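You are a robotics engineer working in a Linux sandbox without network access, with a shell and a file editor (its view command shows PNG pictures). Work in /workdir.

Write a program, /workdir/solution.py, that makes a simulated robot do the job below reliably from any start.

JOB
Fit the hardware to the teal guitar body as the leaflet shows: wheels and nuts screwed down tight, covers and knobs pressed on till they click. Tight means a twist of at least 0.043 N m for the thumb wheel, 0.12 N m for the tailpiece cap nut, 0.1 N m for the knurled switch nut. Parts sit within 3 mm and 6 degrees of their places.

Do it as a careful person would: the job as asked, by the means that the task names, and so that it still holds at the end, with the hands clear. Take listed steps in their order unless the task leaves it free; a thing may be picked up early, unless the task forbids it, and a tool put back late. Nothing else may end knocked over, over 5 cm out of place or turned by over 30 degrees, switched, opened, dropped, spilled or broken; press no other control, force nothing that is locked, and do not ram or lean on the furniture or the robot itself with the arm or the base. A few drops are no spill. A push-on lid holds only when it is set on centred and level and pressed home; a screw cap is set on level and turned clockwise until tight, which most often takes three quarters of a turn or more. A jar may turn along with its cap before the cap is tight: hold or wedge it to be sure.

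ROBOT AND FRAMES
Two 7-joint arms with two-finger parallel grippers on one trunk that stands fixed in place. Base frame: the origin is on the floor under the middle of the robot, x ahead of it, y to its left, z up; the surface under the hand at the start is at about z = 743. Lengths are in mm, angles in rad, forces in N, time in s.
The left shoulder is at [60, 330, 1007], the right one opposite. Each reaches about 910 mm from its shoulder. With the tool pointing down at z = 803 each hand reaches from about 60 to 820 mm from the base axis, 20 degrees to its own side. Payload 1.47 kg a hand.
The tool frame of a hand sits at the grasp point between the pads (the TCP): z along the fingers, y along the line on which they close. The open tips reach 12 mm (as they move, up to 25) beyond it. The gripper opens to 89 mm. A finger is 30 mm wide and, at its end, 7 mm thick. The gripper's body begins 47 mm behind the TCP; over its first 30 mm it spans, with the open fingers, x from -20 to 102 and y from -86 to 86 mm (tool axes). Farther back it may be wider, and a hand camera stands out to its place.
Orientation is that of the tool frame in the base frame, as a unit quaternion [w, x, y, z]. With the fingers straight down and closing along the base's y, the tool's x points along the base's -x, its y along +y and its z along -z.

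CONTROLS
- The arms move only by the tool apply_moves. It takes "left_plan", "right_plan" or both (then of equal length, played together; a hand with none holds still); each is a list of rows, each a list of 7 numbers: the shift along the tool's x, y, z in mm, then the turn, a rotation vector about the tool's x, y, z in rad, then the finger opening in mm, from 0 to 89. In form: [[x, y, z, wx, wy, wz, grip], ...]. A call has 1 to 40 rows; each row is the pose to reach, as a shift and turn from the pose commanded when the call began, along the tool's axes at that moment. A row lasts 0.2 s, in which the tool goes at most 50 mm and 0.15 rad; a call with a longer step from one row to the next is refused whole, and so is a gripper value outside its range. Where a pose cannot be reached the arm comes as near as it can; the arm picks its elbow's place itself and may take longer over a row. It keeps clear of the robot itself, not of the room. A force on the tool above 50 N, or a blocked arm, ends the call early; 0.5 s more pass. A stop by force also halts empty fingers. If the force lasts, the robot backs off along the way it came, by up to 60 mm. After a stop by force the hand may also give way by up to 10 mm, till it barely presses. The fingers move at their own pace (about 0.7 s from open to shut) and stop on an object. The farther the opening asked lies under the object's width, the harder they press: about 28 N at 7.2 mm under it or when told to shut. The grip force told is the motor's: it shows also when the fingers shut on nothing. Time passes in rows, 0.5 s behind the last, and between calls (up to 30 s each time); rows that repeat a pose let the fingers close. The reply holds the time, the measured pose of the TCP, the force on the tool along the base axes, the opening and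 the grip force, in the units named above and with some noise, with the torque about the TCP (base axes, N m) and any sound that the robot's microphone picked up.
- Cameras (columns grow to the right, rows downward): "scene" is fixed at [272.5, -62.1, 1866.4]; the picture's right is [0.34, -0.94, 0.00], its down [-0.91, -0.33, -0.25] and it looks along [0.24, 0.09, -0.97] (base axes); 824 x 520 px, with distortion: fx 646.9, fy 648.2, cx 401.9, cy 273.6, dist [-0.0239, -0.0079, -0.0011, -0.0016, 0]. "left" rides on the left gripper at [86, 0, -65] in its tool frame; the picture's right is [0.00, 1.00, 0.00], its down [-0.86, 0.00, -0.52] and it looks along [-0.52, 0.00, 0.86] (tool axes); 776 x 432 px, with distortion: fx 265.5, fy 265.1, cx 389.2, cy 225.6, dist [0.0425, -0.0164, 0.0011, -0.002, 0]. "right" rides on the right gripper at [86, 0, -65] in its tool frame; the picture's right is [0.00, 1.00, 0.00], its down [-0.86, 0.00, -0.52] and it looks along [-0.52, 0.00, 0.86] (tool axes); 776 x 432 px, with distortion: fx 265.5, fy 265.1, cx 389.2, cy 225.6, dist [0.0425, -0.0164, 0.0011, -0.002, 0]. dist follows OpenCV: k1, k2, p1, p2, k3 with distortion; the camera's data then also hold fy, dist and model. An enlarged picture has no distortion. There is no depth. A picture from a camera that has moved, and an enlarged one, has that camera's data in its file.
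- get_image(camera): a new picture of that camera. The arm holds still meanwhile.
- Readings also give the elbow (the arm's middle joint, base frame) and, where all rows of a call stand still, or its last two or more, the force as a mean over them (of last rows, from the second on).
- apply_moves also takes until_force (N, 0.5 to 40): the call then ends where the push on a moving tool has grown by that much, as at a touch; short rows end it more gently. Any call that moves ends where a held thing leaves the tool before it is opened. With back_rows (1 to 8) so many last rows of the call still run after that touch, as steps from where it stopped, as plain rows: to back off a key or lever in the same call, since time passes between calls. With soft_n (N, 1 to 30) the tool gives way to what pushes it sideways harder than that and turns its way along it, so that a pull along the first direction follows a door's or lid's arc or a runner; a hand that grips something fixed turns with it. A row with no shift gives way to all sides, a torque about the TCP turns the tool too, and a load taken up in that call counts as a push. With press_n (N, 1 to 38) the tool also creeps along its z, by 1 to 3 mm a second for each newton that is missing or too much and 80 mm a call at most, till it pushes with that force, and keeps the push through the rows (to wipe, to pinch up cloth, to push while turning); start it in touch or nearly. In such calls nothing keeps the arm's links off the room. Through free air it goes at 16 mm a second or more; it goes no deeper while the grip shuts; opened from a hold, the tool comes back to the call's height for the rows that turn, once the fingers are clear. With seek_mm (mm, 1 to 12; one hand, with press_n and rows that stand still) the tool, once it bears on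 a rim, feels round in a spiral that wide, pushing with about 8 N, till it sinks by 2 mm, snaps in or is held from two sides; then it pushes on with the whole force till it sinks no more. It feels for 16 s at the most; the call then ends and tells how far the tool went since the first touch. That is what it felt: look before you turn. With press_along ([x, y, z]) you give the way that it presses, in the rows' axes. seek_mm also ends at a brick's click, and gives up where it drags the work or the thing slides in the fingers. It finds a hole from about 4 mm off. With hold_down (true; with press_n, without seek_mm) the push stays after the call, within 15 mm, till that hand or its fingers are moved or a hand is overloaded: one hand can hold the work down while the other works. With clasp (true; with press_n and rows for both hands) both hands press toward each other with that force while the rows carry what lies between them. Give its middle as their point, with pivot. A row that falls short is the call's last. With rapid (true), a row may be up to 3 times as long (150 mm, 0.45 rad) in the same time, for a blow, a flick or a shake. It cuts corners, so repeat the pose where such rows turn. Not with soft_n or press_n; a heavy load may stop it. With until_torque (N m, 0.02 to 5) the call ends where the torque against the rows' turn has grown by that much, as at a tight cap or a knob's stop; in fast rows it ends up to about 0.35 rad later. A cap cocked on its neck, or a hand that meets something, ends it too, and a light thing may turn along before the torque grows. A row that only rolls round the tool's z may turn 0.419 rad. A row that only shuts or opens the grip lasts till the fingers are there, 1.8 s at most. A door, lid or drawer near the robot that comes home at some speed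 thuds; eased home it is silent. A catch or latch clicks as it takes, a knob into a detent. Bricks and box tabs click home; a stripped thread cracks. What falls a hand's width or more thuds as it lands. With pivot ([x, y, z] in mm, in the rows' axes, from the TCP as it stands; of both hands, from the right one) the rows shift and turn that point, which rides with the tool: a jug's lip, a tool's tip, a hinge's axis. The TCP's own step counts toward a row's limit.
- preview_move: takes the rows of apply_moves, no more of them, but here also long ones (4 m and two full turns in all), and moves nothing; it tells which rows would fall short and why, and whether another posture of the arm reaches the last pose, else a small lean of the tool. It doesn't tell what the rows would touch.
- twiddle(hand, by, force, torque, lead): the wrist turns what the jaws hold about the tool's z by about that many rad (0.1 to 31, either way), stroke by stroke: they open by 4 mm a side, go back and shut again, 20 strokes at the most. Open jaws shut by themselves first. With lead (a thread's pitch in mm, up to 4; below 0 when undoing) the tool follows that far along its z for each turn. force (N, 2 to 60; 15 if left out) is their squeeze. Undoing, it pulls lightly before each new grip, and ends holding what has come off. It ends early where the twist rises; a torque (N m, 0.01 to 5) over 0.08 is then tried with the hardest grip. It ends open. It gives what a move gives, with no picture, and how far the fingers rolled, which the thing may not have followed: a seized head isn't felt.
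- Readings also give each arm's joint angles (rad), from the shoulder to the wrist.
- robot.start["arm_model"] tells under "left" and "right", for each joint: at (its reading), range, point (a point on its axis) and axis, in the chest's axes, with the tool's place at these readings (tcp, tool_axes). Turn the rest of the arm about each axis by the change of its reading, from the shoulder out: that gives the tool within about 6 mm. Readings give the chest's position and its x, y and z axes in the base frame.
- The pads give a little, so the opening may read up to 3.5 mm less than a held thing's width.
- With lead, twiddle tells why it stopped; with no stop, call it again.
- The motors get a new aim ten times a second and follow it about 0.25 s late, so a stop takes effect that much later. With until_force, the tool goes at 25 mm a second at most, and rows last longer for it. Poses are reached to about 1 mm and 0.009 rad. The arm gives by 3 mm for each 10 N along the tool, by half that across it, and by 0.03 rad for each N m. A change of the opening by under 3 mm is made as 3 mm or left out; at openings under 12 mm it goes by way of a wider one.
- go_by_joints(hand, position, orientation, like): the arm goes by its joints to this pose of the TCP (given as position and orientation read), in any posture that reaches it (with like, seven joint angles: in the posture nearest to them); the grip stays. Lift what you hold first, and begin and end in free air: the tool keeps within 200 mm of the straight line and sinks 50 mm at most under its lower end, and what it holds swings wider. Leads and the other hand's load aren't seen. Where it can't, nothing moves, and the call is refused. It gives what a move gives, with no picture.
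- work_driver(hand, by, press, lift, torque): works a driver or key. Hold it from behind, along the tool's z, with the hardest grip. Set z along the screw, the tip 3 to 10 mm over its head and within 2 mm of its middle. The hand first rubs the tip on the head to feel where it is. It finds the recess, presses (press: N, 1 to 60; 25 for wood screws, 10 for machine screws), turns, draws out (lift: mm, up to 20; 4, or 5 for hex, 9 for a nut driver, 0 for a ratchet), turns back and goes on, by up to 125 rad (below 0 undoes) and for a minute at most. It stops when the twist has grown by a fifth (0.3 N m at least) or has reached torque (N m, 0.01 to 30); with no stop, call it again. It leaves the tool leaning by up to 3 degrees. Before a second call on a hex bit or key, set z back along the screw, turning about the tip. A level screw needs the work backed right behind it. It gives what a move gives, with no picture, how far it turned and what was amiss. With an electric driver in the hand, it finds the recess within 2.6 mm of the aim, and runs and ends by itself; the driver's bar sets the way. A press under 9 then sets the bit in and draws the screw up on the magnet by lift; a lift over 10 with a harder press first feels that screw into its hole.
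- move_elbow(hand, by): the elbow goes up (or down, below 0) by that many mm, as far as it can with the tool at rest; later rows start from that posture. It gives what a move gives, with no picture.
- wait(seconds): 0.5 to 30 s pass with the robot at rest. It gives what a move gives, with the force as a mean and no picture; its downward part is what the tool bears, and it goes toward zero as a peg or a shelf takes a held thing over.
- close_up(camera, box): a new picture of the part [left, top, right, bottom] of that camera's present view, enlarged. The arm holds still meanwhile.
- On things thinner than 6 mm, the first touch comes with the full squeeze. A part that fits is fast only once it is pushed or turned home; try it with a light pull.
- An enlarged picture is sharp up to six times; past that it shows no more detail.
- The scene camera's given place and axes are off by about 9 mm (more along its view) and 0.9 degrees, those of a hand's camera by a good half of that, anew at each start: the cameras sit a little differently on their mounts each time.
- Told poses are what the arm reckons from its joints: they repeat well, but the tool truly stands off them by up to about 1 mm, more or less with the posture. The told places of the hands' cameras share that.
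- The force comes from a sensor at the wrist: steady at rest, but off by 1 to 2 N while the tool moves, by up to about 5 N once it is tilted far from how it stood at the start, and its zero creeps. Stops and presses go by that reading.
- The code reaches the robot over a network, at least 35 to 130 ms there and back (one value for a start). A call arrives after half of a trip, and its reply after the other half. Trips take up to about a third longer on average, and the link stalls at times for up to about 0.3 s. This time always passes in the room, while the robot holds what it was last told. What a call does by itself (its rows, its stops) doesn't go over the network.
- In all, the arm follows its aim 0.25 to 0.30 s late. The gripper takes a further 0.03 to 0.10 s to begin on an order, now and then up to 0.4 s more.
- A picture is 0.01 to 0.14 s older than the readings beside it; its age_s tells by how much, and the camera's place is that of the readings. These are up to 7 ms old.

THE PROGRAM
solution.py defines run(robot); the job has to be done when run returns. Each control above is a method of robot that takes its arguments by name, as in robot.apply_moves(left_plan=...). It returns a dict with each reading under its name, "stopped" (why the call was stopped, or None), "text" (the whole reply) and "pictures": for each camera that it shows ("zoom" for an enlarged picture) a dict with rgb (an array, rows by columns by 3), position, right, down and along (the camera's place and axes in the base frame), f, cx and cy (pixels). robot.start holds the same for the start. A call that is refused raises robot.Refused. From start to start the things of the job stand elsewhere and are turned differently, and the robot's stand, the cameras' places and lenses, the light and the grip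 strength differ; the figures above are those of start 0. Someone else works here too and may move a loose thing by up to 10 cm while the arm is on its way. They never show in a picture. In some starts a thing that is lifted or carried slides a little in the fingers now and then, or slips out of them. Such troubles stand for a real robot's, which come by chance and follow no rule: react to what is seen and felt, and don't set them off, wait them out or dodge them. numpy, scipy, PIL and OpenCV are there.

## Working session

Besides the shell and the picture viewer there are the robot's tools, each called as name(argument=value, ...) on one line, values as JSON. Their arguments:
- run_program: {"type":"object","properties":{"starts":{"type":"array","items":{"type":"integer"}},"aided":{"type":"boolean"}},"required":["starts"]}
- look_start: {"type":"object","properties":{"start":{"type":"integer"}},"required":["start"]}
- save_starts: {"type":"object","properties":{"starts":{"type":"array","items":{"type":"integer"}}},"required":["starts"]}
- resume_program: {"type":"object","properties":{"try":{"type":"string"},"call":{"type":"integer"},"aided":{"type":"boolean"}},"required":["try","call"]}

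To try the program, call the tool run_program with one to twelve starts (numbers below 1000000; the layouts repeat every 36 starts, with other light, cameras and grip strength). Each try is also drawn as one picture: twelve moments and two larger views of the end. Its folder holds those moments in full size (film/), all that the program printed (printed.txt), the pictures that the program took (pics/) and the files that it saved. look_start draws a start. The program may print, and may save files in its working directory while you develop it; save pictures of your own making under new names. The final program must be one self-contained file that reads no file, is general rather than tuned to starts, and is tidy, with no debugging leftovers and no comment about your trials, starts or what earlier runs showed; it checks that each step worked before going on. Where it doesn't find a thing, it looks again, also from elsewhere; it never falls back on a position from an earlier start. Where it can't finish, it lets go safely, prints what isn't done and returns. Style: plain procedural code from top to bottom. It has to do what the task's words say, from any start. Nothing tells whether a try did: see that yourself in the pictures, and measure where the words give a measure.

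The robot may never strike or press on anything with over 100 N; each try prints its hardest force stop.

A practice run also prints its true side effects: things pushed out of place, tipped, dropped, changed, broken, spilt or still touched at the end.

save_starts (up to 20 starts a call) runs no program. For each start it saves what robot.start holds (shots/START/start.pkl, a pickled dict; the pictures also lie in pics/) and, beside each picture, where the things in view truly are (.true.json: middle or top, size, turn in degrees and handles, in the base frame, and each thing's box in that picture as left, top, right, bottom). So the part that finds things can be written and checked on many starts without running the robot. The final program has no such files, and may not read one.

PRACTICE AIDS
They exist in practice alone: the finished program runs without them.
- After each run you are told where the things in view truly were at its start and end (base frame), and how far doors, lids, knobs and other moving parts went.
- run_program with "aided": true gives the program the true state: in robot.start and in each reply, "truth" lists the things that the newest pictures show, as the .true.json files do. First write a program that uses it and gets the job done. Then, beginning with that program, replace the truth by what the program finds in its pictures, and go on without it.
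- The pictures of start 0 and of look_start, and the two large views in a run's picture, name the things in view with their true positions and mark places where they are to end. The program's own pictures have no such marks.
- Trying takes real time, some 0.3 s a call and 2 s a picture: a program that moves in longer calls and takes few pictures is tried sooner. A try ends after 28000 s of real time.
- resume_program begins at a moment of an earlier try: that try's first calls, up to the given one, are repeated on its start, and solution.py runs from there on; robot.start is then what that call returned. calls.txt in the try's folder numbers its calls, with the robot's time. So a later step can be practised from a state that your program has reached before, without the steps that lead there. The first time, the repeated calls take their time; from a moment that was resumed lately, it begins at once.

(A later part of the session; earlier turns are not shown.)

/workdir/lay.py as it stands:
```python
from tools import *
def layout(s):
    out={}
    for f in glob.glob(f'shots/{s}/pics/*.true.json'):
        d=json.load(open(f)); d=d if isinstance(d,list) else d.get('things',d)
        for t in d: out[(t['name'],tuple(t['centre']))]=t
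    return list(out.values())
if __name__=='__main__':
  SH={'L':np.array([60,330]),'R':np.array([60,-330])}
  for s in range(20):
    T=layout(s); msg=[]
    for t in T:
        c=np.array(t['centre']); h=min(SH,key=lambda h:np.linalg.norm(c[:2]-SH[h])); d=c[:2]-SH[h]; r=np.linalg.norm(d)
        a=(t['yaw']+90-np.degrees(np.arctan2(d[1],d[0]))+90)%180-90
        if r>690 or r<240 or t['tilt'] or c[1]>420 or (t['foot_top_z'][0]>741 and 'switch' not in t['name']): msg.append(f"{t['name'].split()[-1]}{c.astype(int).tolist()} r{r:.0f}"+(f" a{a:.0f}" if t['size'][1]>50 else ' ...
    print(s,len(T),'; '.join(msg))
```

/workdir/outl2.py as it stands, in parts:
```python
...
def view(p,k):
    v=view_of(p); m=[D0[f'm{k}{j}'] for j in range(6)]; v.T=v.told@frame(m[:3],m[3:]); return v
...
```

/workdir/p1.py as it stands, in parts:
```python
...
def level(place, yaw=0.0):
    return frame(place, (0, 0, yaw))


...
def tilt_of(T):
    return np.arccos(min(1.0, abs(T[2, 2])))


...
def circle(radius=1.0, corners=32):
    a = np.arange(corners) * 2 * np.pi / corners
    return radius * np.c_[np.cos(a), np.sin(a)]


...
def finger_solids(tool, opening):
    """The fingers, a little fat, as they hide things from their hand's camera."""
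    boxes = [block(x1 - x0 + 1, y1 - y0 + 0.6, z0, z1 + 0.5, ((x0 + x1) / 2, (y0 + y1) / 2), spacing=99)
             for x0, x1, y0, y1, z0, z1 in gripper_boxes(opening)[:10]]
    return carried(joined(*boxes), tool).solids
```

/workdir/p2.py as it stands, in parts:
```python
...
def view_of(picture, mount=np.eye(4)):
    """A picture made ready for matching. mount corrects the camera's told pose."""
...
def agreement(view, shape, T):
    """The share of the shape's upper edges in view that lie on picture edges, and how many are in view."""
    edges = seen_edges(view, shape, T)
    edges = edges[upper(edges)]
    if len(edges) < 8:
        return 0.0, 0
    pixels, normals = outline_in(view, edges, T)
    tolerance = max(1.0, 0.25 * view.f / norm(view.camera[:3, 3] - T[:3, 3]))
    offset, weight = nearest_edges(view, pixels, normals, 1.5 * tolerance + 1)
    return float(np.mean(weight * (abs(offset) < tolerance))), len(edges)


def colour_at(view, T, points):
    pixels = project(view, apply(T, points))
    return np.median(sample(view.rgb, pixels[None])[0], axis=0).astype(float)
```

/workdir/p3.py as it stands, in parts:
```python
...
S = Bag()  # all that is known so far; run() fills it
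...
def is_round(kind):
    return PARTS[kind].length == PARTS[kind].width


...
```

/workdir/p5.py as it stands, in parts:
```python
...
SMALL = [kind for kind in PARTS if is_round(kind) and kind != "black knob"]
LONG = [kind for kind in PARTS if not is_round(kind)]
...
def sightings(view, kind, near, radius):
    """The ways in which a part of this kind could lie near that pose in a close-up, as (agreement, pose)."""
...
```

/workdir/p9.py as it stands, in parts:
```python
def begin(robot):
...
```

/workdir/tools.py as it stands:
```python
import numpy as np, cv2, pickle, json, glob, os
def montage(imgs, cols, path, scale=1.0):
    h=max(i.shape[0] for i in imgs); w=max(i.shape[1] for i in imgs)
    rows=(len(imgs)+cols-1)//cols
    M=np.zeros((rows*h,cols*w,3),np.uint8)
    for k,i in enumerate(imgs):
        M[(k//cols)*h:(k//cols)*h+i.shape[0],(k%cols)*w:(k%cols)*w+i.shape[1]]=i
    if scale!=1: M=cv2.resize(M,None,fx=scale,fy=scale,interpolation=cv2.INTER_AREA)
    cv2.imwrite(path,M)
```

View /workdir/tmp/a.png

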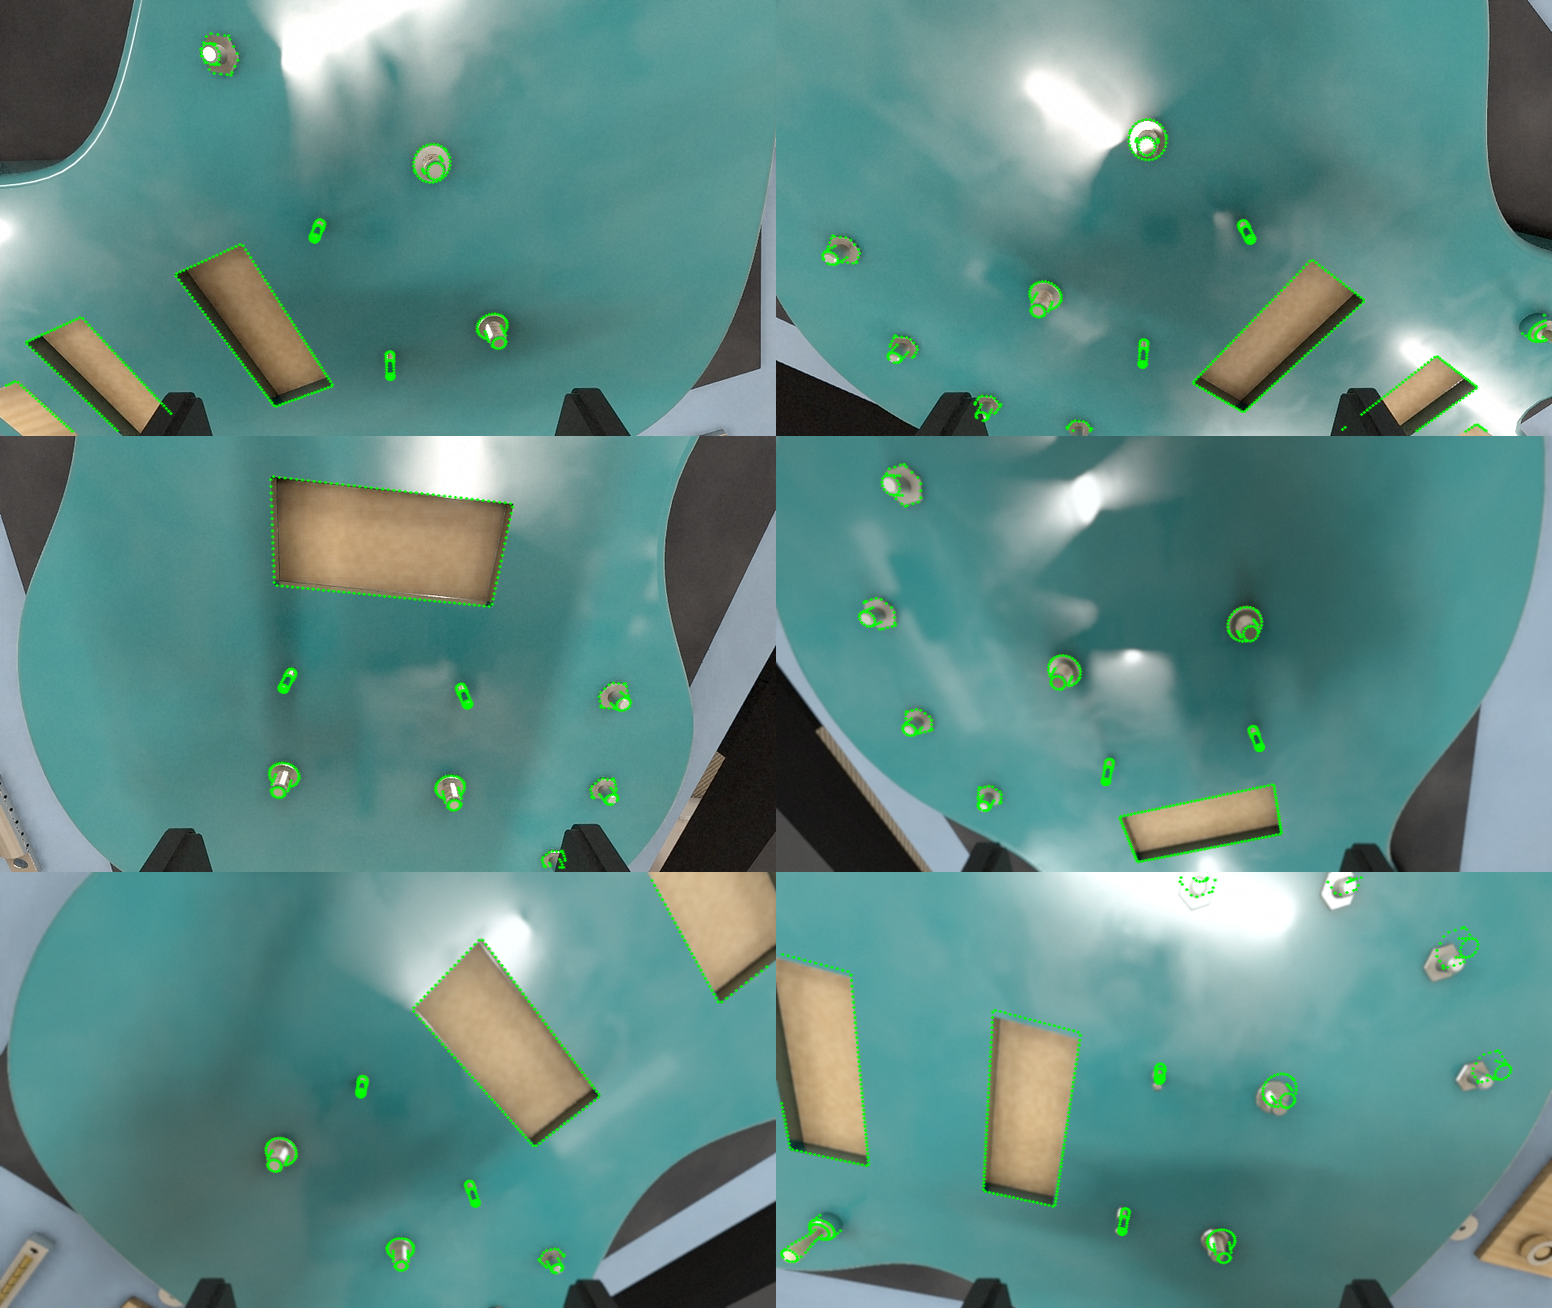

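```bash
cd /workdir && python3 - <<'E'
s=open('p2.py').read()
s=s.replace('''    """The share of the shape's upper edges in view that lie on picture edges, and how many are in view."""''','''    """The share of the shape's upper edges in view that lie on picture edges, and how many are in view.

    Edges that run lengthwise and crosswise count alike, so that a mere line does not pass for a bar.
    """''')
s=s.replace('''    return float(np.mean(weight * (abs(offset) < tolerance))), len(edges)''','''    met, lengthwise = weight * (abs(offset) < tolerance), abs(edges[:, 3]) > abs(edges[:, 4])
    shares = [(met[group].sum() + 3 * met.mean()) / (group.sum() + 3) for group in (lengthwise, ~lengthwise)]
    return float(np.sqrt(shares[0] * shares[1])), len(edges)''')
open('p2.py','w').write(s)
E
cat > t8.py <<'E'
for f in ('p1','p2','p3','p4','p5','p9','dv'): exec(open(f+'.py').read())
from lay import layout
NAMES={'tailpiece cap nut':'cap nut','knurled switch nut':'switch nut','soapbar pickup':'pickup','soapbar cover':'cover','black knob':'gold knob'}
rows=[]
for s in (1,13,16):
  L=pickle.load(open(f'runs/019_start{s}/log.pkl','rb')); begin(Bag(start=pickle.load(open(f'shots/{s}/start.pkl','rb')))); TR=layout(s)
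  S.__dict__.update(pickle.load(open(f'runs/019_start{s}/state.pkl','rb')))
  for i,p in enumerate(L):
    if 'examine' not in p['tag']: continue
    p['rgb']=cv2.imdecode(p['rgb'],1); v=view_of(p,p['mount']); v.blockers=finger_solids(v.told@inv(p['told_mount']),89)
    ray=v.camera[:3,:3]@np.r_[(v.size/2-v.centre)/v.f,1]; c=v.camera[:3,3]+ray*(747-v.camera[2,3])/ray[2]
    t=min(TR,key=lambda t:norm(c[:2]-t['centre'][:2])); d=norm(c[:2]-t['centre'][:2])
    if d<20:
        kind=NAMES.get(t['name'],t['name']); near=level(t['centre'],np.radians(t['yaw']+90)); res={}
        for k in (SMALL if is_round(kind) else LONG):
            res[k]=max(sightings(v,k,near,16),key=lambda o:o[0],default=(0,near))
        other=max((res[k][0],k) for k in res if k!=kind); T=res[kind][1]
        col=colour_at(v,T,np.c_[circle(10.5),np.full(32,13.5)]) if 'knob' in kind else None
        print(s,i,t['name'][-11:],'f%d d%d'%(v.f,norm(v.camera[:3,3]-c)),'%.2f'%res[kind][0],'| %.2f %s'%other,'z%.1f tilt%.2f'%(T[2,3],tilt_of(T)),'' if col is None else round((col[0]-col[2])/(col[0]+col[2]+20),2))
    else:
        best=max([(sh,k) for k in SMALL+LONG for y in ([0] if is_round(k) else np.arange(0,3.1,.6)) for sh,T in sightings(v,k,level(c,y),16)],default=(0,''))
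        rows.append('%.2f %s'%best)
print(sorted(rows)[-14:],len(rows))
E
time python3 t8.py
```

```text
1 4 apbar cover f1215 d483 0.94 | 0.20 pickup z740.4 tilt0.00 
1 5 pbar pickup f1062 d447 1.00 | 0.34 saddle bridge z740.6 tilt0.00 
1 13 apbar cover f1511 d485 0.68 | 0.21 pickup z740.3 tilt0.00 
1 19 gold knob f1646 d512 0.98 | 0.25 cap nut z740.3 tilt0.00 0.67
1 20 thumb wheel f1620 d477 0.94 | 0.39 cap nut z748.8 tilt0.01 
1 21 ece cap nut f1610 d404 0.84 | 0.48 thumb wheel z740.3 tilt0.00 
1 24 pbar pickup f1608 d537 0.68 | 0.43 cover z740.3 tilt0.00 
1 32 black knob f1620 d431 0.88 | 0.25 cap nut z740.3 tilt0.00 -0.03
1 36 thumb wheel f1641 d535 0.89 | 0.41 cap nut z748.8 tilt0.01 
1 45 apbar cover f1084 d416 1.00 | 0.28 pickup z740.0 tilt0.00 
1 46 tailpiece f1175 d408 0.62 | 0.31 saddle bridge z740.4 tilt0.00 
1 47 ddle bridge f1641 d547 0.59 | 0.47 tailpiece z740.1 tilt0.00 
1 57 black knob f1628 d542 0.78 | 0.32 switch nut z740.2 tilt0.00 0.0
1 58 switch ring f1628 d444 1.00 | 0.50 switch nut z755.2 tilt0.00 
1 59 gold knob f1628 d455 0.94 | 0.23 cap nut z740.2 tilt0.00 0.65
1 60  switch nut f1616 d419 0.91 | 0.38 switch ring z753.4 tilt0.00 
1 63 ece cap nut f1633 d469 1.00 | 0.35 switch nut z740.3 tilt0.00 
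13 4 pbar pickup f1074 d379 0.99 | 0.48 cover z739.6 tilt0.00 
13 5 pbar pickup f1152 d380 1.00 | 0.33 saddle bridge z739.7 tilt0.00 
13 15 gold knob f1637 d505 0.98 | 0.33 cap nut z739.4 tilt0.00 0.69
13 53 ece cap nut f1157 d425 1.00 | 0.43 thumb wheel z739.0 tilt0.18 
13 55 switch ring f1637 d461 0.96 | 0.43 switch nut z754.5 tilt0.00 
13 56  switch nut f1622 d427 0.94 | 0.38 switch ring z752.4 tilt0.00 
13 57 thumb wheel f1624 d419 0.85 | 0.27 cap nut z739.5 tilt0.00 
13 59 ece cap nut f1621 d533 0.97 | 0.51 thumb wheel z739.4 tilt0.00 
13 60 ece cap nut f1624 d416 1.00 | 0.43 thumb wheel z739.3 tilt0.18 
13 68 apbar cover f1309 d413 0.93 | 0.33 pickup z738.9 tilt0.00 
13 86 black knob f1616 d404 0.88 | 0.25 thumb wheel z739.4 tilt0.00 0.1
13 87 gold knob f1626 d446 1.00 | 0.25 thumb wheel z739.3 tilt0.00 0.71
13 104 tailpiece f971 d393 0.97 | 0.26 saddle bridge z739.2 tilt0.00 
13 110 ece cap nut f974 d361 0.94 | 0.42 thumb wheel z739.5 tilt0.00 
16 4 apbar cover f1039 d406 1.00 | 0.32 pickup z740.1 tilt0.00 
16 5 pbar pickup f1169 d394 1.00 | 0.29 saddle bridge z740.0 tilt0.00 
16 11 pbar pickup f1613 d465 0.94 | 0.48 tailpiece z740.4 tilt0.00 
16 25 black knob f1632 d526 0.74 | 0.28 thumb wheel z740.0 tilt0.00 0.13
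16 41 thumb wheel f1626 d433 0.88 | 0.22 cap nut z740.1 tilt0.00 
16 48 tailpiece f1421 d401 0.80 | 0.29 saddle bridge z740.0 tilt0.00 
16 49 ddle bridge f1087 d443 0.61 | 0.28 cover z740.0 tilt0.00 
16 65 switch ring f1635 d473 0.85 | 0.44 switch nut z755.3 tilt0.00 
16 66 thumb wheel f1631 d462 0.84 | 0.29 switch nut z740.1 tilt0.00 
16 67 black knob f1613 d560 0.70 | 0.30 cap nut z740.0 tilt0.00 0.14
16 68  switch nut f1626 d446 0.80 | 0.42 switch ring z753.1 tilt0.00 
16 110 gold knob f1611 d482 0.94 | 0.25 cap nut z739.9 tilt0.00 0.72
16 121 gold knob f1597 d463 1.00 | 0.28 switch nut z740.0 tilt0.00 0.73
16 131 gold knob f1607 d447 1.00 | 0.28 switch nut z740.0 tilt0.00 0.73
16 132 ece cap nut f1603 d423 0.97 | 0.41 thumb wheel z740.0 tilt0.00 
16 133 ece cap nut f1603 d418 1.00 | 0.42 switch nut z740.0 tilt0.00 
['0.43 thumb wheel', '0.44 cap nut', '0.44 tailpiece', '0.47 cap nut', '0.48 cap nut', '0.48 cap nut', '0.49 tailpiece', '0.50 tailpiece', '0.51 tailpiece', '0.51 tailpiece', '0.51 tailpiece', '0.59 cap nut', '0.60 cap nut', '0.60 cover'] 275
real	5m41.324s
user	5m41.235s
sys	0m0.176s
```

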